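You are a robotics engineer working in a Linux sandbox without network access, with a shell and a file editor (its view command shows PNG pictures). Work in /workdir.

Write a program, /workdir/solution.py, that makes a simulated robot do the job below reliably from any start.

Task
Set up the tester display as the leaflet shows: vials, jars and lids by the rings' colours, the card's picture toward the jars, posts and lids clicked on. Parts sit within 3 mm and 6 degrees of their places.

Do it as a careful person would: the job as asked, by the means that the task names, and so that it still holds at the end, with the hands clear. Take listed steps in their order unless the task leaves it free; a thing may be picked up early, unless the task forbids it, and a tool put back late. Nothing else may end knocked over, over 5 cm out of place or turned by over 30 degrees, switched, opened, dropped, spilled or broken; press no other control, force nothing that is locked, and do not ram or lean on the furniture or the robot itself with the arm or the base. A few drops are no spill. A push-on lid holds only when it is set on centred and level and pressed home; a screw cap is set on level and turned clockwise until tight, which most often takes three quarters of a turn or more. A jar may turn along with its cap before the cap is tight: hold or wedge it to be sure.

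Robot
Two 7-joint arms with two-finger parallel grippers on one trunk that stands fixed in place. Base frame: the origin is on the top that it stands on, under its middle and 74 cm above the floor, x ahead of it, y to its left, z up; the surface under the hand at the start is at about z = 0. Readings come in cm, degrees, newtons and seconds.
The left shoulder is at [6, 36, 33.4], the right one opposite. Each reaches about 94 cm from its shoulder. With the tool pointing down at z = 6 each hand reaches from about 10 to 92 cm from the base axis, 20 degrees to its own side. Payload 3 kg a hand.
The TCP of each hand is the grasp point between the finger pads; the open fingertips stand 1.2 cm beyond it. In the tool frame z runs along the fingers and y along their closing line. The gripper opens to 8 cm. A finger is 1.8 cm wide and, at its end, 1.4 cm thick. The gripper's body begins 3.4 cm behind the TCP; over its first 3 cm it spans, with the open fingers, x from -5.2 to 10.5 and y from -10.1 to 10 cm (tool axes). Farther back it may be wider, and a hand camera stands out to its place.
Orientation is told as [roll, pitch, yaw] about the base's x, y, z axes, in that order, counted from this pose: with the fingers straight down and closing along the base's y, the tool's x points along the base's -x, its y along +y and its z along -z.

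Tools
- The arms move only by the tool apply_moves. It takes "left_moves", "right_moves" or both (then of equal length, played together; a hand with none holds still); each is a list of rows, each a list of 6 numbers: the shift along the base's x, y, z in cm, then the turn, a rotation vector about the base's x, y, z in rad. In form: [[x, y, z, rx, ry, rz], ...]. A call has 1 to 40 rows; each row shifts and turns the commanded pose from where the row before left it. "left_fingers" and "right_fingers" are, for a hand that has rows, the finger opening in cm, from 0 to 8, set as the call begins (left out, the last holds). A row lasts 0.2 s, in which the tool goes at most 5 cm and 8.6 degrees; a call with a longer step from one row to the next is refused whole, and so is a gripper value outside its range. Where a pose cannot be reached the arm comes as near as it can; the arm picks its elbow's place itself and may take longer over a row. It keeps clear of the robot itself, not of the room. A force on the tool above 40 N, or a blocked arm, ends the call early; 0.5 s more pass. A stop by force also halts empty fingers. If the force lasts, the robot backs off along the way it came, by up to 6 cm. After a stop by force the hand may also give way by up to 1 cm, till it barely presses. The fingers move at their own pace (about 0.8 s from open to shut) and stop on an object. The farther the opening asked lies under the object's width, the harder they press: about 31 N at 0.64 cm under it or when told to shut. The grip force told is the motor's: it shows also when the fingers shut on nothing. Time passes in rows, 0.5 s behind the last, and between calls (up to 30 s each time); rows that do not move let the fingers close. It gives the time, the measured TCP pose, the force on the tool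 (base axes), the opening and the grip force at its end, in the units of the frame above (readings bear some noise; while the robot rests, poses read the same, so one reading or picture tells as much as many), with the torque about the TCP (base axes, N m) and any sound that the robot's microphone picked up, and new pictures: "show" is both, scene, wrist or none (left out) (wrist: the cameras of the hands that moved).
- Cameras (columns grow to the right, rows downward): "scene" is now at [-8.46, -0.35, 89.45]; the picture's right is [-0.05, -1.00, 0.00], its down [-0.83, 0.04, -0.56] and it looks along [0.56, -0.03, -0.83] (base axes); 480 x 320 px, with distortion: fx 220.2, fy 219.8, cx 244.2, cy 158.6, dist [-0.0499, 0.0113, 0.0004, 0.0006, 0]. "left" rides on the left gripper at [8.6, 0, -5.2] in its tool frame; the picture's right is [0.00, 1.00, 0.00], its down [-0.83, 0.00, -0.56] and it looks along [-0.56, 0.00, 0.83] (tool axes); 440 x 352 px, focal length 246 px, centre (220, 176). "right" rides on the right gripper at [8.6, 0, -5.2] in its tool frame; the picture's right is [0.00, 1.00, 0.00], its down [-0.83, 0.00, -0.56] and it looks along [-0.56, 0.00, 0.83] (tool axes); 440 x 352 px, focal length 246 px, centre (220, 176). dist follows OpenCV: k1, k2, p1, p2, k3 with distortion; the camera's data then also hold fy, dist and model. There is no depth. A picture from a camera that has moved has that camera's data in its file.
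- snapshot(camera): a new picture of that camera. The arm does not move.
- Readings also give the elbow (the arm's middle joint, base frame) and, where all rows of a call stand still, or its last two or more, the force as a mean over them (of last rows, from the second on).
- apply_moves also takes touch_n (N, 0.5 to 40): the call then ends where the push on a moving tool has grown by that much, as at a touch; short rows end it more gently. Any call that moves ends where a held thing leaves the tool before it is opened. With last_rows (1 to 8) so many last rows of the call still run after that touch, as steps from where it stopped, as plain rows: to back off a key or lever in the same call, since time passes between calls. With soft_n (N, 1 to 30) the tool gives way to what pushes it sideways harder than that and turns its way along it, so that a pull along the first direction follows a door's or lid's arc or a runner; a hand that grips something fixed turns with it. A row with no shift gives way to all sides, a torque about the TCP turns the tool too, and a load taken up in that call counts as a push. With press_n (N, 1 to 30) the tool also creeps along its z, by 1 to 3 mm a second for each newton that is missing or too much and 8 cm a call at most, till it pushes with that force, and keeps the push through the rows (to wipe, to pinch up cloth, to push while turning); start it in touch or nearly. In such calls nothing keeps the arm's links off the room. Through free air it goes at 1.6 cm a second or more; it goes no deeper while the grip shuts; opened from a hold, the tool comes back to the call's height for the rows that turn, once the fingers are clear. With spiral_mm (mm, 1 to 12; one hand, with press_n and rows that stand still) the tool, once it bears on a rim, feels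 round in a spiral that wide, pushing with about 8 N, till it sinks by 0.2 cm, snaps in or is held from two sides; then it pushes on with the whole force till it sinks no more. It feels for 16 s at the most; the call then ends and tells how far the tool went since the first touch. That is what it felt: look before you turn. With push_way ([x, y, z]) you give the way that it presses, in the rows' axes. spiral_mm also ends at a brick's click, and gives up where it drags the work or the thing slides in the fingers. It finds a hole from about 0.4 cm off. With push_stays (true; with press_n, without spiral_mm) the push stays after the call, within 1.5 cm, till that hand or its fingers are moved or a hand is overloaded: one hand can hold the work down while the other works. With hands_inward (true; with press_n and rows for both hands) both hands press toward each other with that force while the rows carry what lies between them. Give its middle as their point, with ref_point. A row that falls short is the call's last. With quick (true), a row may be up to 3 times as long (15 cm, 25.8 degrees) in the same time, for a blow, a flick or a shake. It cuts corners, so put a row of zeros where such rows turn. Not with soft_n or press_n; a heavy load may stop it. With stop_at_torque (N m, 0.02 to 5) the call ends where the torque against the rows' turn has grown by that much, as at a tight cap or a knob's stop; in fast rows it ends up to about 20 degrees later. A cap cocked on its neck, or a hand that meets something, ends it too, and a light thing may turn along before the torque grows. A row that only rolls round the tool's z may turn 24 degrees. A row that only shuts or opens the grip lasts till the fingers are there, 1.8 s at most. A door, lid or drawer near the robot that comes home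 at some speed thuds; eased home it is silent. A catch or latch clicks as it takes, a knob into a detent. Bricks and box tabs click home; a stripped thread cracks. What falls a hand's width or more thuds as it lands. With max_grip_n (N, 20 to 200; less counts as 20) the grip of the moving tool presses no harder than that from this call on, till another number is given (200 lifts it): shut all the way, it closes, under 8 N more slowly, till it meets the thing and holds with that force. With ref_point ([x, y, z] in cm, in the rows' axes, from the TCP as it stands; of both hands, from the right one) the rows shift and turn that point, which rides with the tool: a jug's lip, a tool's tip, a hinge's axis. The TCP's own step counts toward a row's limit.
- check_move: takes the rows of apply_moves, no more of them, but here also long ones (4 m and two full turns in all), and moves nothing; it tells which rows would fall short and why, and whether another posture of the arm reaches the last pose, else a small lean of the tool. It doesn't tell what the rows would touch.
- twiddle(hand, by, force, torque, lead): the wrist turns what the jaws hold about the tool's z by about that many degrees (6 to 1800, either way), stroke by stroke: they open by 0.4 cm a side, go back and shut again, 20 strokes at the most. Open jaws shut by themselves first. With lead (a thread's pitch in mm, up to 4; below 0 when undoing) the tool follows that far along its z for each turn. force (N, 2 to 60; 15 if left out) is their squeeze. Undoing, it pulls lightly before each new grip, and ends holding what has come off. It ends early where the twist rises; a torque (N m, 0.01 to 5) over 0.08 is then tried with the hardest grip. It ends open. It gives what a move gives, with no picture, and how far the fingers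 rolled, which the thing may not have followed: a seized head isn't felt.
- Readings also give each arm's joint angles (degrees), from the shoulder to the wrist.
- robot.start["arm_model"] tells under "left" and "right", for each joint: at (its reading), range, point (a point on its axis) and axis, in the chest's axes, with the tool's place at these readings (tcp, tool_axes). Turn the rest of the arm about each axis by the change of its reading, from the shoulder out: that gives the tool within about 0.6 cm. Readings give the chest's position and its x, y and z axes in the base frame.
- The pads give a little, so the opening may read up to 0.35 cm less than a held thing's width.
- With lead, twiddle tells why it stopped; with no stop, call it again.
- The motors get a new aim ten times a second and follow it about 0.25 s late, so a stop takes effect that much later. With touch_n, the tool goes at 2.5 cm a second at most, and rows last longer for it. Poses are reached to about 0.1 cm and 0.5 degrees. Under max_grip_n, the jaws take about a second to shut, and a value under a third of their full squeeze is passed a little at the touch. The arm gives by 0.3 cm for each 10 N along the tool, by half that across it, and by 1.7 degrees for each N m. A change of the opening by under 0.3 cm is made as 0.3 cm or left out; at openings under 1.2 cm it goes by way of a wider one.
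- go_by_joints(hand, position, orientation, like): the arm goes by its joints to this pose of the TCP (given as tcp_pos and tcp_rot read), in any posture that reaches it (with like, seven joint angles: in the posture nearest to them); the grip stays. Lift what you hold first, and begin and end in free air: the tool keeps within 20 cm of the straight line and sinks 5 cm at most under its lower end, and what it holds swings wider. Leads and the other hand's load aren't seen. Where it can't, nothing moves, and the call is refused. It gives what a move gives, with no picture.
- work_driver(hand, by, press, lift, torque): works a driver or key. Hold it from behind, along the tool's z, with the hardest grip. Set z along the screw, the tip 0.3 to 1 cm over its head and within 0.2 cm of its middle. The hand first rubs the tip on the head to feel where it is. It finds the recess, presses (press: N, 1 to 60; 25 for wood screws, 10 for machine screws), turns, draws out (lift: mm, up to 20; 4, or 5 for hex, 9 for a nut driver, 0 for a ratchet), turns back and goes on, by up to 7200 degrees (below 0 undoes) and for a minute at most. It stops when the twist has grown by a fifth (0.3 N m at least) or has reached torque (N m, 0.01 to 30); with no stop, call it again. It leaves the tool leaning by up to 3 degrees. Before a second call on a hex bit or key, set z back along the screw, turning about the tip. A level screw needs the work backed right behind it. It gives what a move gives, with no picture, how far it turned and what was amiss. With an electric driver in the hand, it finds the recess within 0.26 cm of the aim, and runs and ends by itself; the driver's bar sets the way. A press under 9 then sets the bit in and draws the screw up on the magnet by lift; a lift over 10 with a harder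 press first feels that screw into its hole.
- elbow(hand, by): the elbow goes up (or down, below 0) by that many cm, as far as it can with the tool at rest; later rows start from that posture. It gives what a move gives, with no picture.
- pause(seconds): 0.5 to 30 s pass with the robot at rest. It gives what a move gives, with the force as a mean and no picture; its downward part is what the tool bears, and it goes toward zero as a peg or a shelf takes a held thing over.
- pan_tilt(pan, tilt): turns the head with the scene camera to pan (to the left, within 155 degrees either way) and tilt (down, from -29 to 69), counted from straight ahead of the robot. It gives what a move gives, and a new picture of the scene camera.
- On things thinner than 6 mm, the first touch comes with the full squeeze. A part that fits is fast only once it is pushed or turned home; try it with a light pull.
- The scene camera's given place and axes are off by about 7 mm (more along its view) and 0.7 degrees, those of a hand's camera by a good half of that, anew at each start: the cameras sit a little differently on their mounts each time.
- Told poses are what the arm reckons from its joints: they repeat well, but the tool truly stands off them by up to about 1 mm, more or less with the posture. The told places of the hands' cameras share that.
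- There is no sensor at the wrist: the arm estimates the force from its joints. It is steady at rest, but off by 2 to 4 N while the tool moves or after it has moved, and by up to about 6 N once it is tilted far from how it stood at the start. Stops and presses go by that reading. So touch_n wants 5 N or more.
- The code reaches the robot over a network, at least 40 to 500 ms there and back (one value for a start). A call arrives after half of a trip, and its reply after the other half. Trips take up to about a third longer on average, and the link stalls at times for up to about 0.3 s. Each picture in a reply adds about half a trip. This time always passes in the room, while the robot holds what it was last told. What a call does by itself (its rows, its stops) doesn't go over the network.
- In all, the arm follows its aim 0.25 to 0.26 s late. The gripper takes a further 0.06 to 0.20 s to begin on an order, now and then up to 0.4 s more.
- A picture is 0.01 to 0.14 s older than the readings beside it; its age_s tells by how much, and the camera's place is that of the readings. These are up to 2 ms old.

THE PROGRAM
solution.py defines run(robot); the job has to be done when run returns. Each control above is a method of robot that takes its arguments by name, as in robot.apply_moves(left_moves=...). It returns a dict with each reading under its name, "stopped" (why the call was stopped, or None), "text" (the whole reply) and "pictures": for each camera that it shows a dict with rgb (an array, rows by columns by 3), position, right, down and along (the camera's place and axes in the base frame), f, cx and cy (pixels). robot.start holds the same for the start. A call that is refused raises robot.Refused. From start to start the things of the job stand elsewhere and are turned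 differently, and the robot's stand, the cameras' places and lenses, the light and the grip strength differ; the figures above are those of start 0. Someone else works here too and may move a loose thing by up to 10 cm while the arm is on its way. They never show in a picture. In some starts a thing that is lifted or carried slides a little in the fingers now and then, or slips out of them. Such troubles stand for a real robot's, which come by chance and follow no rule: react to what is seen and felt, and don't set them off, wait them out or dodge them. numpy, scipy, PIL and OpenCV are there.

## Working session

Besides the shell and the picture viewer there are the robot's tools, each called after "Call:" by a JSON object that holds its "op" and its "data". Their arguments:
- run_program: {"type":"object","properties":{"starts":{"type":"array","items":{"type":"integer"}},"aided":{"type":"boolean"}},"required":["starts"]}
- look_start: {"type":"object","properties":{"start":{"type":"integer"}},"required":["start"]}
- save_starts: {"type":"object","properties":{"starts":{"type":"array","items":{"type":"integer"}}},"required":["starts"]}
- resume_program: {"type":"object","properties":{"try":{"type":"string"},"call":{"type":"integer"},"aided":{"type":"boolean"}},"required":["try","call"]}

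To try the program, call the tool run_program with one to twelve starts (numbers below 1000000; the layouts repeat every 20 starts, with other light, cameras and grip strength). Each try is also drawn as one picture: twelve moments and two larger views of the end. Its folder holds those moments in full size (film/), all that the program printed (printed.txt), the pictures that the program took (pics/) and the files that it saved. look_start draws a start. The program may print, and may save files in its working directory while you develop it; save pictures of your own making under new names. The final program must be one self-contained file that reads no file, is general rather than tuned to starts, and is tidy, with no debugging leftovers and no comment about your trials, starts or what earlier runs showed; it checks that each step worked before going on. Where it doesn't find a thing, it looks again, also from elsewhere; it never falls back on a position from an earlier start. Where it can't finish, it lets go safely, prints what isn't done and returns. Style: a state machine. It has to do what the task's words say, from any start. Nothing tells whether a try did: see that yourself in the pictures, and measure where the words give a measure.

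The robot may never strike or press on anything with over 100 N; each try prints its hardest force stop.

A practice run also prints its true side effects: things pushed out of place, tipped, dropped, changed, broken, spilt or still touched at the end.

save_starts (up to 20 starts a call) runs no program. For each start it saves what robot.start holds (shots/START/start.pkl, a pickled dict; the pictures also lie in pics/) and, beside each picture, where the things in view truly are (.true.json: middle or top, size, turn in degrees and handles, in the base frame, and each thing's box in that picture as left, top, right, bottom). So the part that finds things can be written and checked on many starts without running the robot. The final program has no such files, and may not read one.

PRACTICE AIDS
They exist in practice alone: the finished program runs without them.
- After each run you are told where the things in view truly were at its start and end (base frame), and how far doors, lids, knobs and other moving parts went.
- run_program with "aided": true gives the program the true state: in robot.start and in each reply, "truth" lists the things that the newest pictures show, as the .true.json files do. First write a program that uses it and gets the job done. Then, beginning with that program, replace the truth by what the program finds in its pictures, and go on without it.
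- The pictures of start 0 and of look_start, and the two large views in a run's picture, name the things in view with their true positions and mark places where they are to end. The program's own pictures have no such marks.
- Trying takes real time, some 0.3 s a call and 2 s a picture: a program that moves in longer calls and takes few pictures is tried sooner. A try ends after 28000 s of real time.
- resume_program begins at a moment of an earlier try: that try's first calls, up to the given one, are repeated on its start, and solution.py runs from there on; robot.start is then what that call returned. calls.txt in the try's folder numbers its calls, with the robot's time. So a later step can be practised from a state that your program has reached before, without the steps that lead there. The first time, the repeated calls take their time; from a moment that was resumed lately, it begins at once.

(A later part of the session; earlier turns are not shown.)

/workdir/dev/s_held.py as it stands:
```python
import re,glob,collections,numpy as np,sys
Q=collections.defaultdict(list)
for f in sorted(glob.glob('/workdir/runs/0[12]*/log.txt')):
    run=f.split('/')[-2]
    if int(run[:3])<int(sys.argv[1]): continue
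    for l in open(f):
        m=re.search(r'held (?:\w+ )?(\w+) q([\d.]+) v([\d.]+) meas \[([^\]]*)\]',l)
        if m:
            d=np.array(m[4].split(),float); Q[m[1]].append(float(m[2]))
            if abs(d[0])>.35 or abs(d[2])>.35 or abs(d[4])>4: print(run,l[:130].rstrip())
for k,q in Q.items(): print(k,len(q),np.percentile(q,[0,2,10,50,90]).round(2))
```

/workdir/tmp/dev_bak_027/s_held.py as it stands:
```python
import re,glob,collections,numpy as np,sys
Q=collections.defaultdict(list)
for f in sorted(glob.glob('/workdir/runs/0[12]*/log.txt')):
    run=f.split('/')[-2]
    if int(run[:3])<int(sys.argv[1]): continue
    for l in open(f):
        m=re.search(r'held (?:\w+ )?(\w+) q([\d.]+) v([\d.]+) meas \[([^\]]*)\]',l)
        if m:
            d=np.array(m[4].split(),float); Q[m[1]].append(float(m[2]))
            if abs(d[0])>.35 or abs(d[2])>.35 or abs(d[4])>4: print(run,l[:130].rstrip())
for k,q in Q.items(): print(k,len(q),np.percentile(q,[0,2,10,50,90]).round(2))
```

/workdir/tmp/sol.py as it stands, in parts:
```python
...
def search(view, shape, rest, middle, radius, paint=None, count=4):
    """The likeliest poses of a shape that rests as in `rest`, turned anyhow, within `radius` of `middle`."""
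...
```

Call:
{"op": "run_program", "data": {"starts": [42,43,47,44,45,49]}}

```text
start 42: the program ran to its end; ended at 794 s after 475 calls; force stops 0; side effects: none; picture: runs/028_start42/film.png
truly, at the start (base frame, cm): display plinth middle [51.3, 3.2, 1.3], turned -107.0 degrees; display riser middle [46.5, -27.5, 2.6], turned 90.0 degrees; header card middle [36.2, -27.5, 4.8], turned 90.0 degrees; pink serum vial middle [59.1, -27.3, 3.8], turned 7.0 degrees; pink cream jar middle [67.6, 32.8, 1.6], turned 168.0 degrees; teal serum vial middle [66.6, -33.4, 1.1], turned -91.0 degrees; teal cream jar middle [59.0, 32.7, 2.2], turned 90.0 degrees; orange serum vial middle [67.6, -17.1, 3.2], turned 137.0 degrees; orange cream jar middle [52.0, 25.5, 2.2], turned 90.0 degrees; purple serum vial middle [65.4, -26.3, 3.2], turned 68.0 degrees; purple cream jar middle [52.0, 32.7, 2.2], turned 90.0 degrees; card post middle [41.0, 40.5, 4.6], turned 90.0 degrees; card post middle [52.0, 40.5, 4.6], turned 90.0 degrees; pink jar lid middle [38.0, 32.7, 1.3], turned 90.0 degrees; teal jar lid middle [38.0, 25.5, 1.3], turned 90.0 degrees; orange jar lid middle [45.0, 32.7, 1.3], turned 90.0 degrees
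truly, at the end (base frame, cm): display plinth middle [51.3, 3.2, 1.3], turned -107.0 degrees; display riser middle [52.6, 2.9, 3.4], turned 73.0 degrees; header card middle [58.3, 1.0, 11.8], turned -107.0 degrees; pink serum vial middle [55.1, 11.2, 7.4], turned 39.0 degrees; pink cream jar middle [48.7, 13.2, 3.0], turned 138.0 degrees; teal serum vial middle [53.5, 5.7, 7.4], turned -86.0 degrees; teal cream jar middle [47.0, 7.6, 3.0], turned 61.0 degrees; orange serum vial middle [51.7, 0.2, 7.4], turned 151.0 degrees; orange cream jar middle [45.3, 2.0, 3.0], turned 60.0 degrees; purple serum vial middle [50.1, -5.4, 7.4], turned 98.0 degrees; purple cream jar middle [43.6, -3.5, 3.0], turned 45.0 degrees; card post middle [56.1, -5.5, 5.4], turned 73.0 degrees; card post middle [60.2, 7.9, 5.4], turned 73.0 degrees; pink jar lid middle [48.7, 13.2, 4.5], turned 75.0 degrees; teal jar lid middle [47.0, 7.6, 4.5], turned 13.0 degrees; orange jar lid middle [45.3, 2.0, 4.5], turned -164.0 degrees
post: set
post: set
riser: set
card: set
grasp (teal vial): the right hand was stopped: stopped in row 4 (right hand): the held thing left the tool; the commanded pose is now the measured one
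pink vial: set
teal vial: set
purple vial: set
orange vial: set
purple jar: set
teal jar: set
orange jar: set
pink jar: set
purple lid: set
pink lid: set
orange lid: set
teal lid: set
The display is set up.
calls 475 pics 113 sim 794s real 966s

start 43: the program ran to its end; ended at 809 s after 452 calls; force stops 0; side effects: none; picture: runs/028_start43/film.png
truly, at the start (base frame, cm): display plinth middle [54.0, -6.2, 1.3], turned 177.0 degrees; display riser middle [49.1, -42.2, 2.6], turned 21.0 degrees; header card middle [35.8, -35.0, 4.8], turned 89.0 degrees; pink serum vial middle [65.7, -32.9, 3.2], turned 168.0 degrees; pink cream jar middle [58.8, 13.0, 2.2], turned 125.0 degrees; teal serum vial middle [67.4, -48.5, 3.2], turned 119.0 degrees; teal cream jar middle [67.2, 25.3, 1.6], turned -176.0 degrees; orange serum vial middle [54.2, -29.6, 3.8], turned 10.0 degrees; orange cream jar middle [51.4, 13.3, 2.2], turned -147.0 degrees; purple serum vial middle [66.1, -42.4, 3.2], turned -77.0 degrees; purple cream jar middle [52.0, 22.7, 2.2], turned 90.0 degrees; card post middle [41.0, 30.5, 4.6], turned 90.0 degrees; card post middle [52.0, 30.5, 4.6], turned 90.0 degrees; pink jar lid middle [38.0, 22.7, 1.3], turned 90.0 degrees; teal jar lid middle [38.0, 15.5, 1.3], turned 90.0 degrees; orange jar lid middle [45.0, 22.7, 1.3], turned 90.0 degrees
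truly, at the end (base frame, cm): display plinth middle [54.1, -6.2, 1.3], turned 177.0 degrees; display riser middle [54.0, -7.5, 3.4], turned -3.0 degrees; header card middle [53.7, -13.2, 11.8], turned 177.0 degrees; pink serum vial middle [62.7, -7.9, 7.4], turned -118.0 degrees; pink cream jar middle [63.0, -1.2, 3.0], turned 141.0 degrees; teal serum vial middle [57.0, -7.6, 7.4], turned 164.0 degrees; teal cream jar middle [57.3, -0.8, 3.0], turned 155.0 degrees; orange serum vial middle [51.1, -7.4, 7.4], turned -5.0 degrees; orange cream jar middle [51.5, -0.5, 3.0], turned -154.0 degrees; purple serum vial middle [45.3, -7.0, 7.4], turned -47.0 degrees; purple cream jar middle [45.6, -0.3, 3.0], turned 62.0 degrees; card post middle [60.7, -13.6, 5.4], turned 177.0 degrees; card post middle [46.7, -12.9, 5.4], turned 177.0 degrees; pink jar lid middle [63.0, -1.2, 4.5], turned 71.0 degrees; teal jar lid middle [57.3, -0.8, 4.5], turned 120.0 degrees; orange jar lid middle [51.5, -0.5, 4.5], turned 103.0 degrees
post: set
post: set
riser: set
card: set
orange vial: set
pink vial: set
purple vial: set
teal vial: set
purple jar: set
pink jar: set
orange jar: set
teal jar: set
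purple lid: set
teal lid: set
pink lid: set
orange lid: set
The display is set up.
calls 452 pics 108 sim 809s real 1000s

start 47: the program ran to its end; ended at 752 s after 441 calls; force stops 0; side effects: none; picture: runs/028_start47/film.png
truly, at the start (base frame, cm): display plinth middle [52.7, 0.0, 1.3], turned -167.0 degrees; display riser middle [42.6, -34.5, 2.6], turned -84.0 degrees; header card middle [36.2, -32.5, 4.8], turned 90.0 degrees; pink serum vial middle [53.8, -28.5, 3.8], turned 37.0 degrees; pink cream jar middle [68.5, 16.4, 1.6], turned 53.0 degrees; teal serum vial middle [67.5, -35.6, 3.2], turned 11.0 degrees; teal cream jar middle [59.0, 27.7, 2.2], turned 90.0 degrees; orange serum vial middle [58.5, -26.4, 3.8], turned -74.0 degrees; orange cream jar middle [52.0, 20.5, 2.2], turned 90.0 degrees; purple serum vial middle [54.5, -34.7, 3.8], turned -103.0 degrees; purple cream jar middle [50.0, 28.2, 2.2], turned 39.0 degrees; card post middle [41.0, 35.5, 4.6], turned 90.0 degrees; card post middle [52.0, 35.5, 4.6], turned 90.0 degrees; pink jar lid middle [38.0, 27.7, 1.3], turned 90.0 degrees; teal jar lid middle [38.0, 20.5, 1.3], turned 90.0 degrees; orange jar lid middle [43.7, 27.8, 1.3], turned -13.0 degrees
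truly, at the end (base frame, cm): display plinth middle [52.7, 0.0, 1.3], turned -167.0 degrees; display riser middle [52.9, -1.3, 3.4], turned 13.0 degrees; header card middle [54.4, -6.8, 11.8], turned -167.0 degrees; pink serum vial middle [61.4, 0.7, 7.4], turned -22.0 degrees; pink cream jar middle [60.0, 7.3, 3.0], turned 38.0 degrees; teal serum vial middle [55.7, -0.6, 7.4], turned 26.0 degrees; teal cream jar middle [54.2, 6.0, 3.0], turned 60.0 degrees; orange serum vial middle [50.1, -1.9, 7.4], turned -88.0 degrees; orange cream jar middle [48.6, 4.7, 3.0], turned 74.0 degrees; purple serum vial middle [44.4, -3.3, 7.4], turned -72.0 degrees; purple cream jar middle [42.9, 3.4, 3.0], turned 8.0 degrees; card post middle [47.5, -8.5, 5.4], turned 13.0 degrees; card post middle [61.1, -5.3, 5.4], turned 13.0 degrees; pink jar lid middle [60.0, 7.3, 4.5], turned 60.0 degrees; teal jar lid middle [54.2, 6.0, 4.5], turned 180.0 degrees; orange jar lid middle [48.6, 4.7, 4.5], turned 60.0 degrees
post: set
post: set
riser: set
card: set
purple vial: set
pink vial: set
orange vial: set
teal vial: set
orange jar: set
purple jar: set
teal jar: set
pink jar: set
purple lid: set
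orange lid: set
pink lid: set
teal lid: set
The display is set up.
calls 441 pics 105 sim 752s real 926s

start 44: the program ran to its end; ended at 954 s after 459 calls; force stops 0; side effects: none; picture: runs/028_start44/film.png
truly, at the start (base frame, cm): display plinth middle [54.3, -6.2, 1.3], turned 170.0 degrees; display riser middle [48.9, -32.8, 2.6], turned -99.0 degrees; header card middle [35.8, -38.0, 4.8], turned 92.0 degrees; pink serum vial middle [67.3, -27.6, 3.2], turned 4.0 degrees; pink cream jar middle [67.6, 11.1, 1.6], turned -6.0 degrees; teal serum vial middle [54.3, -48.0, 3.8], turned 68.0 degrees; teal cream jar middle [64.5, 21.8, 1.9], turned -22.0 degrees; orange serum vial middle [58.3, -28.5, 3.8], turned -167.0 degrees; orange cream jar middle [52.0, 15.5, 2.2], turned 90.0 degrees; purple serum vial middle [66.6, -43.5, 1.1], turned -90.0 degrees; purple cream jar middle [52.0, 22.7, 2.2], turned 90.0 degrees; card post middle [41.0, 30.5, 4.6], turned 90.0 degrees; card post middle [52.0, 30.5, 4.6], turned 90.0 degrees; pink jar lid middle [38.0, 22.7, 1.3], turned 90.0 degrees; teal jar lid middle [38.8, 14.6, 1.3], turned 178.0 degrees; orange jar lid middle [45.0, 22.7, 1.3], turned 90.0 degrees
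truly, at the end (base frame, cm): display plinth middle [54.3, -6.2, 1.3], turned 170.0 degrees; display riser middle [54.1, -7.5, 3.4], turned -10.0 degrees; header card middle [53.0, -13.1, 11.8], turned 170.0 degrees; pink serum vial middle [62.7, -9.0, 7.4], turned 34.0 degrees; pink cream jar middle [63.9, -2.3, 3.0], turned -23.0 degrees; teal serum vial middle [56.9, -8.1, 7.4], turned 113.0 degrees; teal cream jar middle [58.2, -1.2, 3.0], turned -86.0 degrees; orange serum vial middle [51.2, -6.9, 7.4], turned 148.0 degrees; orange cream jar middle [52.4, -0.3, 3.0], turned 89.0 degrees; purple serum vial middle [45.6, -6.0, 7.4], turned -94.0 degrees; purple cream jar middle [46.7, 0.7, 3.0], turned 60.0 degrees; card post middle [59.9, -14.4, 5.4], turned 170.0 degrees; card post middle [46.2, -11.9, 5.4], turned -10.0 degrees; pink jar lid middle [63.9, -2.3, 4.5], turned 59.0 degrees; teal jar lid middle [58.2, -1.2, 4.5], turned -136.0 degrees; orange jar lid middle [52.4, -0.3, 4.5], turned 90.0 degrees
post: set
post: set
riser: set
card: set
purple vial: set
pink vial: set
orange vial: set
teal vial: set
purple jar: set
orange jar: set
pink jar: set
teal jar: set
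purple lid: set
teal lid: set
pink lid: set
orange lid: set
The display is set up.
calls 459 pics 110 sim 954s real 1115s

start 45: the program ran to its end; ended at 805 s after 445 calls; force stops 0; side effects: none; picture: runs/028_start45/film.png
truly, at the start (base frame, cm): display plinth middle [49.4, 10.5, 1.3], turned 176.0 degrees; display riser middle [65.5, -15.6, 2.4], turned -100.0 degrees; header card middle [36.2, -22.5, 4.8], turned 90.0 degrees; pink serum vial middle [53.6, -21.1, 3.8], turned 64.0 degrees; pink cream jar middle [67.1, 35.5, 1.6], turned 4.0 degrees; teal serum vial middle [52.7, -30.4, 3.8], turned 130.0 degrees; teal cream jar middle [60.8, 38.6, 2.2], turned 43.0 degrees; orange serum vial middle [54.1, -14.2, 3.8], turned 113.0 degrees; orange cream jar middle [52.0, 30.5, 2.2], turned 90.0 degrees; purple serum vial middle [58.0, -25.3, 3.8], turned 90.0 degrees; purple cream jar middle [52.0, 37.7, 2.2], turned 90.0 degrees; card post middle [41.0, 45.5, 4.6], turned 90.0 degrees; card post middle [52.0, 45.5, 4.6], turned 90.0 degrees; pink jar lid middle [38.0, 37.7, 1.3], turned 90.0 degrees; teal jar lid middle [38.0, 30.5, 1.3], turned 90.0 degrees; orange jar lid middle [45.0, 37.7, 1.3], turned 90.0 degrees
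truly, at the end (base frame, cm): display plinth middle [49.4, 10.5, 1.3], turned 176.0 degrees; display riser middle [49.3, 9.1, 3.4], turned 176.0 degrees; header card middle [48.8, 3.3, 11.8], turned 176.0 degrees; pink serum vial middle [58.0, 8.6, 7.4], turned 153.0 degrees; pink cream jar middle [58.4, 15.3, 3.0], turned -12.0 degrees; teal serum vial middle [52.3, 9.0, 7.4], turned 100.0 degrees; teal cream jar middle [52.6, 15.7, 3.0], turned 12.0 degrees; orange serum vial middle [46.5, 9.4, 7.4], turned 128.0 degrees; orange cream jar middle [46.8, 16.1, 3.0], turned 60.0 degrees; purple serum vial middle [40.6, 9.8, 7.4], turned 91.0 degrees; purple cream jar middle [41.1, 16.6, 3.0], turned 59.0 degrees; card post middle [41.9, 3.9, 5.4], turned 176.0 degrees; card post middle [55.8, 2.9, 5.4], turned 176.0 degrees; pink jar lid middle [58.4, 15.3, 4.5], turned 150.0 degrees; teal jar lid middle [52.6, 15.7, 4.5], turned 90.0 degrees; orange jar lid middle [46.8, 16.1, 4.5], turned 120.0 degrees
post: set
post: set
riser: set
card: set
pink vial: set
orange vial: set
purple vial: set
teal vial: set
orange jar: set
pink jar: set
purple jar: set
teal jar: set
orange lid: set
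purple lid: set
pink lid: set
teal lid: set
The display is set up.
calls 445 pics 106 sim 804s real 958s

start 49: the program ran to its end; ended at 764 s after 458 calls; force stops 0; side effects: none; picture: runs/028_start49/film.png
truly, at the start (base frame, cm): display plinth middle [51.3, 8.3, 1.3], turned 87.0 degrees; display riser middle [44.5, -22.5, 2.6], turned -71.0 degrees; header card middle [36.2, -22.5, 4.8], turned 90.0 degrees; pink serum vial middle [57.0, -19.3, 3.8], turned -134.0 degrees; pink cream jar middle [64.1, 26.1, 1.9], turned -37.0 degrees; teal serum vial middle [59.1, -39.0, 1.1], turned 3.0 degrees; teal cream jar middle [59.0, 37.7, 2.2], turned 90.0 degrees; orange serum vial middle [61.8, -14.9, 3.8], turned -94.0 degrees; orange cream jar middle [53.1, 26.9, 2.2], turned 50.0 degrees; purple serum vial middle [65.5, -26.2, 3.2], turned 147.0 degrees; purple cream jar middle [52.0, 37.7, 2.2], turned 90.0 degrees; card post middle [41.0, 45.5, 4.6], turned 90.0 degrees; card post middle [52.0, 45.5, 4.6], turned 90.0 degrees; pink jar lid middle [38.0, 37.7, 1.3], turned 90.0 degrees; teal jar lid middle [38.0, 30.5, 1.3], turned 90.0 degrees; orange jar lid middle [45.1, 35.6, 1.3], turned -13.0 degrees
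truly, at the end (base frame, cm): display plinth middle [51.4, 8.4, 1.3], turned 87.0 degrees; display riser middle [50.0, 8.4, 3.4], turned 87.0 degrees; header card middle [44.3, 8.7, 11.8], turned 87.0 degrees; pink serum vial middle [49.6, -0.4, 7.4], turned -103.0 degrees; pink cream jar middle [56.4, -0.6, 3.0], turned -21.0 degrees; teal serum vial middle [49.9, 5.4, 7.4], turned -97.0 degrees; teal cream jar middle [56.6, 5.2, 3.0], turned 77.0 degrees; orange serum vial middle [50.2, 11.2, 7.4], turned -64.0 degrees; orange cream jar middle [57.0, 10.9, 3.0], turned 35.0 degrees; purple serum vial middle [50.5, 17.0, 7.4], turned -167.0 degrees; purple cream jar middle [57.3, 16.7, 3.0], turned 61.0 degrees; card post middle [44.6, 15.7, 5.4], turned 87.0 degrees; card post middle [43.9, 1.7, 5.4], turned 87.0 degrees; pink jar lid middle [56.4, -0.6, 4.5], turned 90.0 degrees; teal jar lid middle [56.6, 5.2, 4.5], turned 58.0 degrees; orange jar lid middle [57.0, 10.9, 4.5], turned -46.0 degrees
post: set
post: set
riser: set
card: set
teal vial: set
purple vial: set
pink vial: set
orange vial: set
orange jar: set
purple jar: set
teal jar: set
pink jar: set
approach (orange lid): it is not where it was
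purple lid: set
teal lid: set
orange lid: set
pink lid: set
The display is set up.
calls 458 pics 111 sim 764s real 945s
```

```bash
cd /workdir/dev; cat > s_align.py <<'EOF'
import re,glob,collections,numpy as np,sys
S=collections.defaultdict(list)
for f in sorted(glob.glob('/workdir/runs/0*/log.txt')):
    run=f.split('/')[-2]
    if int(run[:3])<int(sys.argv[1]): continue
    state=None
    for l in open(f):
        m=re.search(r'== (\w+) (?:\w+ )??(post|riser|card|vial|jar|lid)',l)
        if '==' in l: state=(m[1],m[2]) if m else None; k=0
        m=re.search(r'match \d+ plinth q([\d.]+) v([\d.]+) .* d \[([^\]]*)\]',l)
        if m and state and state[0]=='align':
            d=np.array(m[3].split(),float); S[state[1],min(k,2)].append((float(m[1]),float(m[2]),np.hypot(*d[:2]))); k+=1
            if np.hypot(*d[:2])>.2 or float(m[1])<.7: print(run,state[1],k,l[:120].rstrip())
for k in sorted(S):
    a=np.array(S[k]); print(k,len(a),'q min %.2f'%a[:,0].min(),'v min %.2f med %.2f'%(a[:,1].min(),np.median(a[:,1])),'d med %.2f max %.2f'%(np.median(a[:,2]),a[:,2].max()))
EOF
python3 s_align.py 28; python3 s_held.py 28; grep -n -B14 -A16 "TROUBLE" /workdir/runs/028_start49/log.txt | grep -v "apply\|go_by" | cut -c1-170; grep -c spiral_mm /workdir/runs/028*/log.txt
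```

```text
028_start42 vial 1 [224   389s r 437]   match 52 plinth q0.00 v0.00 (51.40,3.23,0.00) y-107.3 t0.0 d [0. 0. 0.]
028_start42 jar 1 [293   510s r 581]   match 70 plinth q0.99 v0.66 (51.27,3.22,0.02) y-106.9 t0.2 d [-0.2   0.03  0.05]
028_start44 post 1 [100   207s r 219]   match 24 plinth q0.97 v0.83 (54.20,-6.30,0.01) y170.0 t0.2 d [-0.07 -0.2   0.  ]
028_start44 vial 1 [179   376s r 407]   match 42 plinth q0.83 v0.34 (54.09,-6.24,-0.04) y170.0 t0.1 d [-0.2  -0.11 -0.03]
028_start44 vial 1 [234   498s r 548]   match 57 plinth q0.99 v0.14 (54.29,-6.11,-0.05) y170.0 t0.0 d [ 0.02  0.21 -0.08]
028_start44 lid 1 [439   919s r1076]   match 106 plinth q0.93 v0.47 (54.30,-6.05,0.04) y170.0 t0.2 d [0.01 0.25 0.  ]
028_start49 vial 1 [169   288s r 332]   match 39 plinth q0.98 v0.03 (51.61,8.49,-0.01) y87.0 t0.0 d [ 0.23  0.06 -0.02]
028_start49 vial 2 [171   293s r 340]   match 40 plinth q1.00 v0.01 (51.60,8.33,-0.01) y87.0 t0.0 d [ 0.22 -0.1  -0.01]
('card', 0) 6 q min 0.96 v min 0.56 med 0.62 d med 0.12 max 0.19
('card', 1) 6 q min 0.97 v min 0.57 med 0.66 d med 0.03 max 0.03
('jar', 0) 24 q min 0.94 v min 0.39 med 0.56 d med 0.06 max 0.20
('jar', 1) 24 q min 0.85 v min 0.27 med 0.43 d med 0.02 max 0.06
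('jar', 2) 10 q min 0.86 v min 0.27 med 0.44 d med 0.02 max 0.04
('lid', 0) 24 q min 0.93 v min 0.31 med 0.47 d med 0.06 max 0.25
('lid', 1) 24 q min 0.91 v min 0.29 med 0.41 d med 0.02 max 0.06
('lid', 2) 6 q min 0.92 v min 0.30 med 0.41 d med 0.02 max 0.02
('post', 0) 12 q min 0.96 v min 0.52 med 0.83 d med 0.07 max 0.21
('post', 1) 12 q min 0.94 v min 0.34 med 0.66 d med 0.02 max 0.05
('post', 2) 7 q min 0.95 v min 0.30 med 0.64 d med 0.02 max 0.03
('riser', 0) 6 q min 0.91 v min 0.10 med 0.24 d med 0.07 max 0.20
('riser', 1) 6 q min 0.95 v min 0.17 med 0.33 d med 0.04 max 0.07
('riser', 2) 5 q min 0.91 v min 0.17 med 0.42 d med 0.05 max 0.07
('vial', 0) 25 q min 0.00 v min 0.00 med 0.27 d med 0.10 max 0.24
('vial', 1) 25 q min 0.94 v min 0.01 med 0.34 d med 0.03 max 0.24
('vial', 2) 23 q min 0.94 v min 0.12 med 0.34 d med 0.02 max 0.04
028_start42 [224   389s r 437]   held teal vial q0.71 v0.87 meas [ 0.39  0.04  0.06 -0.17  3.86 -0.47] sd [0.13 0.08 0.1  0.86 0.84 0.76] used
028_start42 [226   396s r 447]   held teal vial q0.68 v0.74 meas [-0.67  0.   -0.04  0.14 -5.52  0.34] sd [0.13 0.08 0.1  0.9  0.74 0.76] used
028_start43 [406   715s r 838]   held pink lid q0.96 v0.90 meas [ 0.09 -0.1   0.37 -0.11  0.75  0.02] sd [0.13 0.07 0.1  0.81 0.8  0.96] used
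028_start44 [181   383s r 416]   held purple vial q0.85 v0.83 meas [-0.6   0.05 -0.08  0.03 -4.84  0.04] sd [0.13 0.08 0.1  0.9  0.71 0.73] us
028_start44 [184   388s r 424]   held purple vial q0.72 v0.79 meas [ 0.54 -0.02  0.07  0.04  4.51  0.19] sd [0.12 0.08 0.1  0.88 0.69 0.73] us
028_start44 [189   398s r 438]   held purple vial q0.81 v0.83 meas [-0.48  0.04 -0.05 -0.15 -3.91 -0.49] sd [0.13 0.08 0.1  0.89 0.71 0.73] us
028_start44 [191   401s r 443]   held purple vial q0.75 v0.79 meas [ 0.46 -0.03  0.02  0.12  3.86  0.37] sd [0.12 0.08 0.1  0.88 0.69 0.73] us
post 31 [0.76 0.77 0.78 0.85 0.9 ]
riser 17 [0.65 0.66 0.68 0.7  0.76]
vial 72 [0.66 0.68 0.75 0.91 0.95]
jar 58 [0.7  0.74 0.82 0.92 0.96]
lid 54 [0.82 0.84 0.87 0.94 0.97]
655-[330   531s r 622]   plan orange lid (45.05,35.67,0.67) y-9.6 t0.3 ('left', (1.5, 3.76, 0.0, 0.0, 8, 0.0, 0.0), -175, 155, np.float64(1.92)) 0.9s
656-[330   531s r 623]   plan purple lid (44.94,27.86,0.67) y1.7 t0.1 ('left', (1.5, 3.76, 0.0, 0.0, 8, 0.0, 0.0), -133, -178, np.float64(1.95)) 0.7s
657-[330   531s r 623] == approach orange lid 
658-[330   531s r 624]   plan orange lid (45.05,35.67,0.67) y-9.6 t0.3 ('left', (1.5, 3.76, 0.0, 0.0, 8, 0.0, 0.0), -175, 155, np.float64(1.92)) 0.7s
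662-[334   540s r 631]     pic 82 left
663-[334   540s r 631]   match 82 orange lid q0.96 v1.00 (45.13,35.61,0.69) y-10.1 t0.9 d [ 0.09 -0.06  0.02]
664-[334   540s r 631]   plan orange lid (45.06,35.66,0.67) y-9.7 t0.2 ('left', (1.5, 3.76, 0.0, 0.0, 8, 0.0, 0.0), -175, 155, np.float64(1.92)) 0.7s
666-[336   543s r 634]     pic 83 left
667-[336   543s r 634]   match 83 orange lid q0.00 v1.00 (45.06,35.66,0.67) y-9.7 t0.2 d [0. 0. 0.]
668-[336   543s r 634]   find 83 orange lid q0.00 v0.00 
669:[336   543s r 634] !! TROUBLE approach orange lid it is not where it was
670-[336   543s r 634] == recover orange lid 
673-[338   548s r 638] == choose_part orange lid 
674-[338   548s r 638] == find_parts orange lid 
677-[341   555s r 643]     pic 84 left
678-[341   555s r 643]   find 84 orange lid q0.00 v0.00 
681-[344   558s r 646]     pic 85 scene
684-[347   562s r 649]     pic 86 left
685-[347   562s r 649]   find 86 orange lid q1.00 v1.00 (50.77,28.90,0.24) y1.7 t1.0
/workdir/runs/028_start42/log.txt:2
/workdir/runs/028_start43/log.txt:2
/workdir/runs/028_start44/log.txt:2
/workdir/runs/028_start45/log.txt:2
/workdir/runs/028_start47/log.txt:0
/workdir/runs/028_start49/log.txt:2
```

```bash
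cd /workdir/dev && ls && wc -l p*.py && cat build.sh && cat tail.py && ls ../runs | tail -30
```

```text
build.sh
col.py
d1.py
d10.py
d11.py
d12.py
d13.py
d14.py
d15.py
d2.py
d3.py
d4.py
d5.py
d6.py
d7.py
d8.py
d9.py
e1.py
e2.py
e3.py
e4.py
e5.py
e6.py
ed.py
ins.py
lg.sh
lib.py
meas0.py
meas1.py
meas2.py
mont.py
moved.py
p1_geom.py
p2_parts.py
p3_vision.py
p4_arm.py
p5_world.py
p6_plan.py
p7_job.py
s_align.py
s_held.py
sim_plan.py
t1.py
t2.py
t_box.py
t_card.py
t_feat.py
t_fit.py
t_lying.py
t_parts.py
t_post.py
t_post2.py
t_post3.py
t_post4.py
t_post5.py
t_riser.py
t_riser2.py
t_scene.py
tail.py
tune.py
xlib.py
  251 p1_geom.py
  102 p2_parts.py
  365 p3_vision.py
  193 p4_arm.py
  324 p5_world.py
  204 p6_plan.py
  504 p7_job.py
 1943 total
#!/bin/bash
# usage: build.sh [final] [extra python line]
cd /workdir
if [ "$1" = final ]; then cat dev/p[0-9]_*.py > solution.py; else cat dev/p[0-9]_*.py dev/tail.py > solution.py; echo "$1" >> solution.py; fi
python3 -m pyflakes solution.py 2>/dev/null | head; python3 -c "import ast;ast.parse(open('solution.py').read())"; wc -l solution.py


# ---- development instrumentation (not part of the final program)
import pickle as _pickle, time as _time, os as _os, traceback as _tb, sys as _sys
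np.set_printoptions(precision=2, suppress=True, linewidth=220)
_LOG = open('log.txt', 'w'); _T0 = _time.time(); _REC = []; _PIC = [0]; _CALL = [0]; _SIMT = [0.0]
def _log(*a):
    print(f'[{_CALL[0]:3d} {_SIMT[0]:5.0f}s r{_time.time()-_T0:4.0f}]', *a, file=_LOG, flush=True)
def _ps(p):
    return f'({p[0,3]:.2f},{p[1,3]:.2f},{p[2,3]:.2f}) y{yaw_of(p):.1f} t{tilt_of(p):.1f}'
class _Proxy:
    def __init__(s, r): s._r = r; s.start = r.start; s.Refused = r.Refused
    def __getattr__(s, name):
        f = getattr(s._r, name)
        def call(**k):
            rep = f(**k); _CALL[0] += 1
            if rep.get('t') is not None: _SIMT[0] = rep['t']
            h = k.get('hand') or ('left' if 'left_moves' in k else 'right' if 'right_moves' in k else None)
            if h:
                o = {a: b for a, b in k.items() if 'moves' not in a and a not in ('hand', 'position', 'orientation', 'like')}
                n = len(k.get(h + '_moves', []))
                _log('   ', name[:5], h[0], n, o or '', rep[h+'_tcp_pos'], rep[h+'_tcp_rot'], 'F', rep[h+'_wrist_force'], 'g', rep[h+'_finger_gap'], 'J', [round(a) for a in rep[h+'_joint angles']], 'ez', rep[h+'_elbow'][2],
                     'STOP ' + str(rep['stopped']) if rep['stopped'] else '', 'HEARD ' + str(rep['heard']) if rep.get('heard') else '')
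                if 'out of reach' in rep['text'] or 'spiral_mm' in k: _log('      TEXT', rep['text'][-400:].replace('\n', ' | '))
            for c, p in (rep.get('pictures') or {}).items():
                _PIC[0] += 1; p['n'] = _PIC[0]; _log('    pic', _PIC[0], c)
            return rep
        return call
_view_init = View.__init__
def _vi(self, picture, gains, mount=None):
    _view_init(self, picture, gains, mount); self.n = picture.get('n'); self.gains = gains; self.mount = mount
View.__init__ = _vi
def _wrap(cls, name, after):
    f = getattr(cls, name)
    def g(self, *a, **k):
        r = f(self, *a, **k); after(self, r, *a, **k); return r
    g.__name__ = name; setattr(cls, name, g)
_JOB = [None]
def _rec(kind, view, thing, m):
    j = _JOB[0]
    _REC.append(dict(kind=kind, n=view.n, cam=j.arm.name if j.arm else None, gains=view.gains, mount=view.mount, thing=str(thing), pose=m.pose, q=m.quality, v=m.in_view, tool=j.arm.pose if j.arm else None, gap=j.arm.gap if j.arm else None, state=j.state_name,
                     target=thing is j.part, others=[(str(t), t.pose) for t in (j.world.plinth, *j.world.parts) if t.score and t is not thing]))
def _am(self, m, view, thing, *a, **k):
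    _rec('match', view, thing, m)
    if thing is _JOB[0].part or thing.placed or thing is self.plinth or (m.in_view >= .4 and m.quality < .55):
        _log('  match', view.n, thing, f'q{m.quality:.2f} v{m.in_view:.2f}', _ps(m.pose), 'd', twist_between(thing.pose, m.pose)[:3])
_wrap(World, 'match', _am)
def _af(self, m, view, thing, *a, **k):
    _rec('find', view, thing, m); _log('  find', view.n, thing, f'q{m.quality:.2f} v{m.in_view:.2f}', _ps(m.pose) if m.score else '')
_wrap(World, 'find', _af)
def _ao(self, r, m):
    j = _JOB[0]
    if j.arm and j.arm.held is self:
        f = np.kron(np.eye(2), j.arm.pose[:3, :3].T); sc = np.array([1, 1, 1, 57.3, 57.3, 57.3]); p0 = j.arm.pose @ j.arm.hold
        _log('  held', self, f'q{m.quality:.2f} v{m.in_view:.2f}', 'meas', f @ twist_between(p0, m.pose) * sc, 'sd', np.sqrt(np.diag(f @ m.covariance @ f.T)) * sc, 'used', f @ twist_between(p0, self.pose) * sc)
        class V: n = _PIC[0]; gains = j.arm.gains; mount = j.arm.mount
        _rec('held', V, self, m)
_wrap(Thing, 'observe', _ao)
_play = Arm.play
def _pl(self, rows, fingers=None, **o):
    aim = self.aim
    for row in rows: aim = nudged(aim, np.array(row))
    rep = _play(self, rows, fingers, **o)
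    if not rep['stopped'] and 'press_n' not in o: _ERR.append((_CALL[0], self.name, _JOB[0].state_name, twist_between(aim, self.pose)))
    return rep
Arm.play = _pl; _ERR = []
_calibrate = calibrate
def calibrate(views, matches):
    mount, pose = _calibrate(views, matches)
    _log('  calib', mount[:3, 3], np.degrees(Rotation.from_matrix(mount[:3, :3]).as_rotvec()), _ps(pose), [round(m.quality, 2) for m in matches], views[0].gains)
    for v, m in zip(views, matches): _log('     res', twist_between(m.pose, v.pose @ inverse(v.told @ mount) @ pose) * [1, 1, 1, 57.3, 57.3, 57.3])
    return mount, pose
_plan_transfer = plan_transfer
def plan_transfer(world, arms, thing, *a, **k):
    t = _time.time(); p = _plan_transfer(world, arms, thing, *a, **k)
    _log('  plan', thing, _ps(thing.pose), p and (p.arm.name, tuple(vars(p.grip).values()), round(heading_of(p.pick)), round(heading_of(p.place)), round(p.cost, 2)), f'{_time.time()-t:.1f}s')
    return p
_plan_detour = plan_detour
def plan_detour(world, arms, thing, spots):
    t = _time.time(); p = _plan_detour(world, arms, thing, spots)
    _log('  detour', thing, len(spots), 'spots', p is not None and _ps(p), f'{_time.time()-t:.1f}s'); return p
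_STATES = [n for n in 'survey_table calibrate_cameras find_parts choose_part size_up approach grasp carry align insert press release verify recover put_back inspect_display finish set_aside find_stopover draw_back'.split() if hasattr(Job, n)]
class _Stop(BaseException): pass
def _state(name):
    f = getattr(Job, name)
    def g(self):
        self.state_name = name
        extra = f'h{self.part.pose[2,3]-self.part.seat_pose()[2,3]:.2f} off {(self.part.pose[:2,3]-self.part.seat_pose()[:2,3])}' if name in ('press', 'release', 'verify') or (name == 'recover' and self.arm and self.arm.held) else ''
        _log('==', name, self.part, extra)
        if name in ('choose_part', 'recover', 'carry', 'find_parts'):
            r = self.robot; self.robot = None
            for a in self.arms: a.robot = None
            _save(self, name)
            self.robot = r
            for a in self.arms: a.robot = r
        if _STOP(self, name): raise _Stop()
        try: return f(self)
        except Trouble as e:
            _log('!! TROUBLE', name, self.part, e); raise
    g.__name__ = name; setattr(Job, name, g)
class _P(_pickle.Pickler):
    def persistent_id(self, o):
        if isinstance(o, type) and o.__name__ in globals() and globals()[o.__name__] is o: return o.__name__
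        if isinstance(o, dict) and o and isinstance(next(iter(o.values())), Outline): return 'dict'
class _U(_pickle.Unpickler):
    def persistent_load(self, k): return {} if k == 'dict' else globals()[k]
def _save(job, name):
    if name != 'carry':
        with open(f'state_{_CALL[0]:04d}.pkl', 'wb') as f: _P(f).dump((job, name, _CALL[0], _PIC[0]))
for _n in _STATES: _state(_n)
_DROPS = {}; _RNG = np.random.default_rng()
_cross = Job.cross_over
def _ct(self, goal):
    if self.state_name == 'carry' and self.part.kind in _DROPS and not getattr(self.part, 'forced', False):
        self.part.forced = True; arm = self.arm
        height = plan_route(arm, goal, self.world.bodies(arm.held))
        path = arm.line(arm.aim, raised(arm.aim, height), 3.0) + arm.line(raised(arm.aim, height), raised(goal, height), 3.0)[1:]
        rows = [twist_between(*p) for p in zip(path, path[1:])]
        k = min(len(rows) - 1, int(_RNG.integers(*_DROPS[self.part.kind])))
        if k: arm.play(rows[:k])
        arm.play(rows[k:k + 3], fingers=arm.gap + 1.0); arm.set_fingers(0)
        _log('FORCED DROP', self.part, k, len(rows))
        raise Trouble('practice drop')
    return _cross(self, goal)
Job.cross_over = _ct
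_STOP = lambda job, name: False
_RESUME = None
def run(robot):
    r = _Proxy(robot)
    try:
        if _RESUME:
            job, name, _CALL[0], _ = _U(open(_RESUME, 'rb')).load(); job.robot = r
            for a in job.arms: a.robot = r
            for t in job.world.parts:
                mk = globals()[t.kind + '_shape']; t.shape = mk(t.colour) if t.colour else mk()
            job.world.plinth.shape = plinth_shape([p.colour for p in job.world.parts if p.kind == 'jar'])
            job.world.fixtures[:3] = [(s, p) for s, (_, p) in zip((SHOULDER, SHOULDER, NECK), job.world.fixtures)]
            job.survey_table = getattr(job, name)
        else:
            job = Job(r)
        _JOB[0] = job; job.run()
    except _Stop: print('stopped early')
    except Exception: _tb.print_exc(file=_LOG); _tb.print_exc(file=_sys.stdout)
    finally:
        j = _JOB[0]
        if j and j.world:
            for t in (j.world.plinth, *j.world.parts): _log('END', t, t.placed, round(t.score, 2), t.pose is not None and (t.middle, _ps(t.pose)))
        _pickle.dump(_REC, open('rec.pkl', 'wb')); _pickle.dump(_ERR, open('err.pkl', 'wb')); _LOG.flush()
        print(f'calls {_CALL[0]} pics {_PIC[0]} sim {_SIMT[0]:.0f}s real {_time.time()-_T0:.0f}s')
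021_start38
021_start58
022_start38
023_start25
023_start78
024_start38
025_start26
025_start27
025_start28
025_start30
026_start21
026_start23
026_start26
026_start27
027_start40
027_start41
027_start42
027_start43
027_start46
027_start47
027_start48
027_start50
027_start51
027_start57
028_start42
028_start43
028_start44
028_start45
028_start47
028_start49
```

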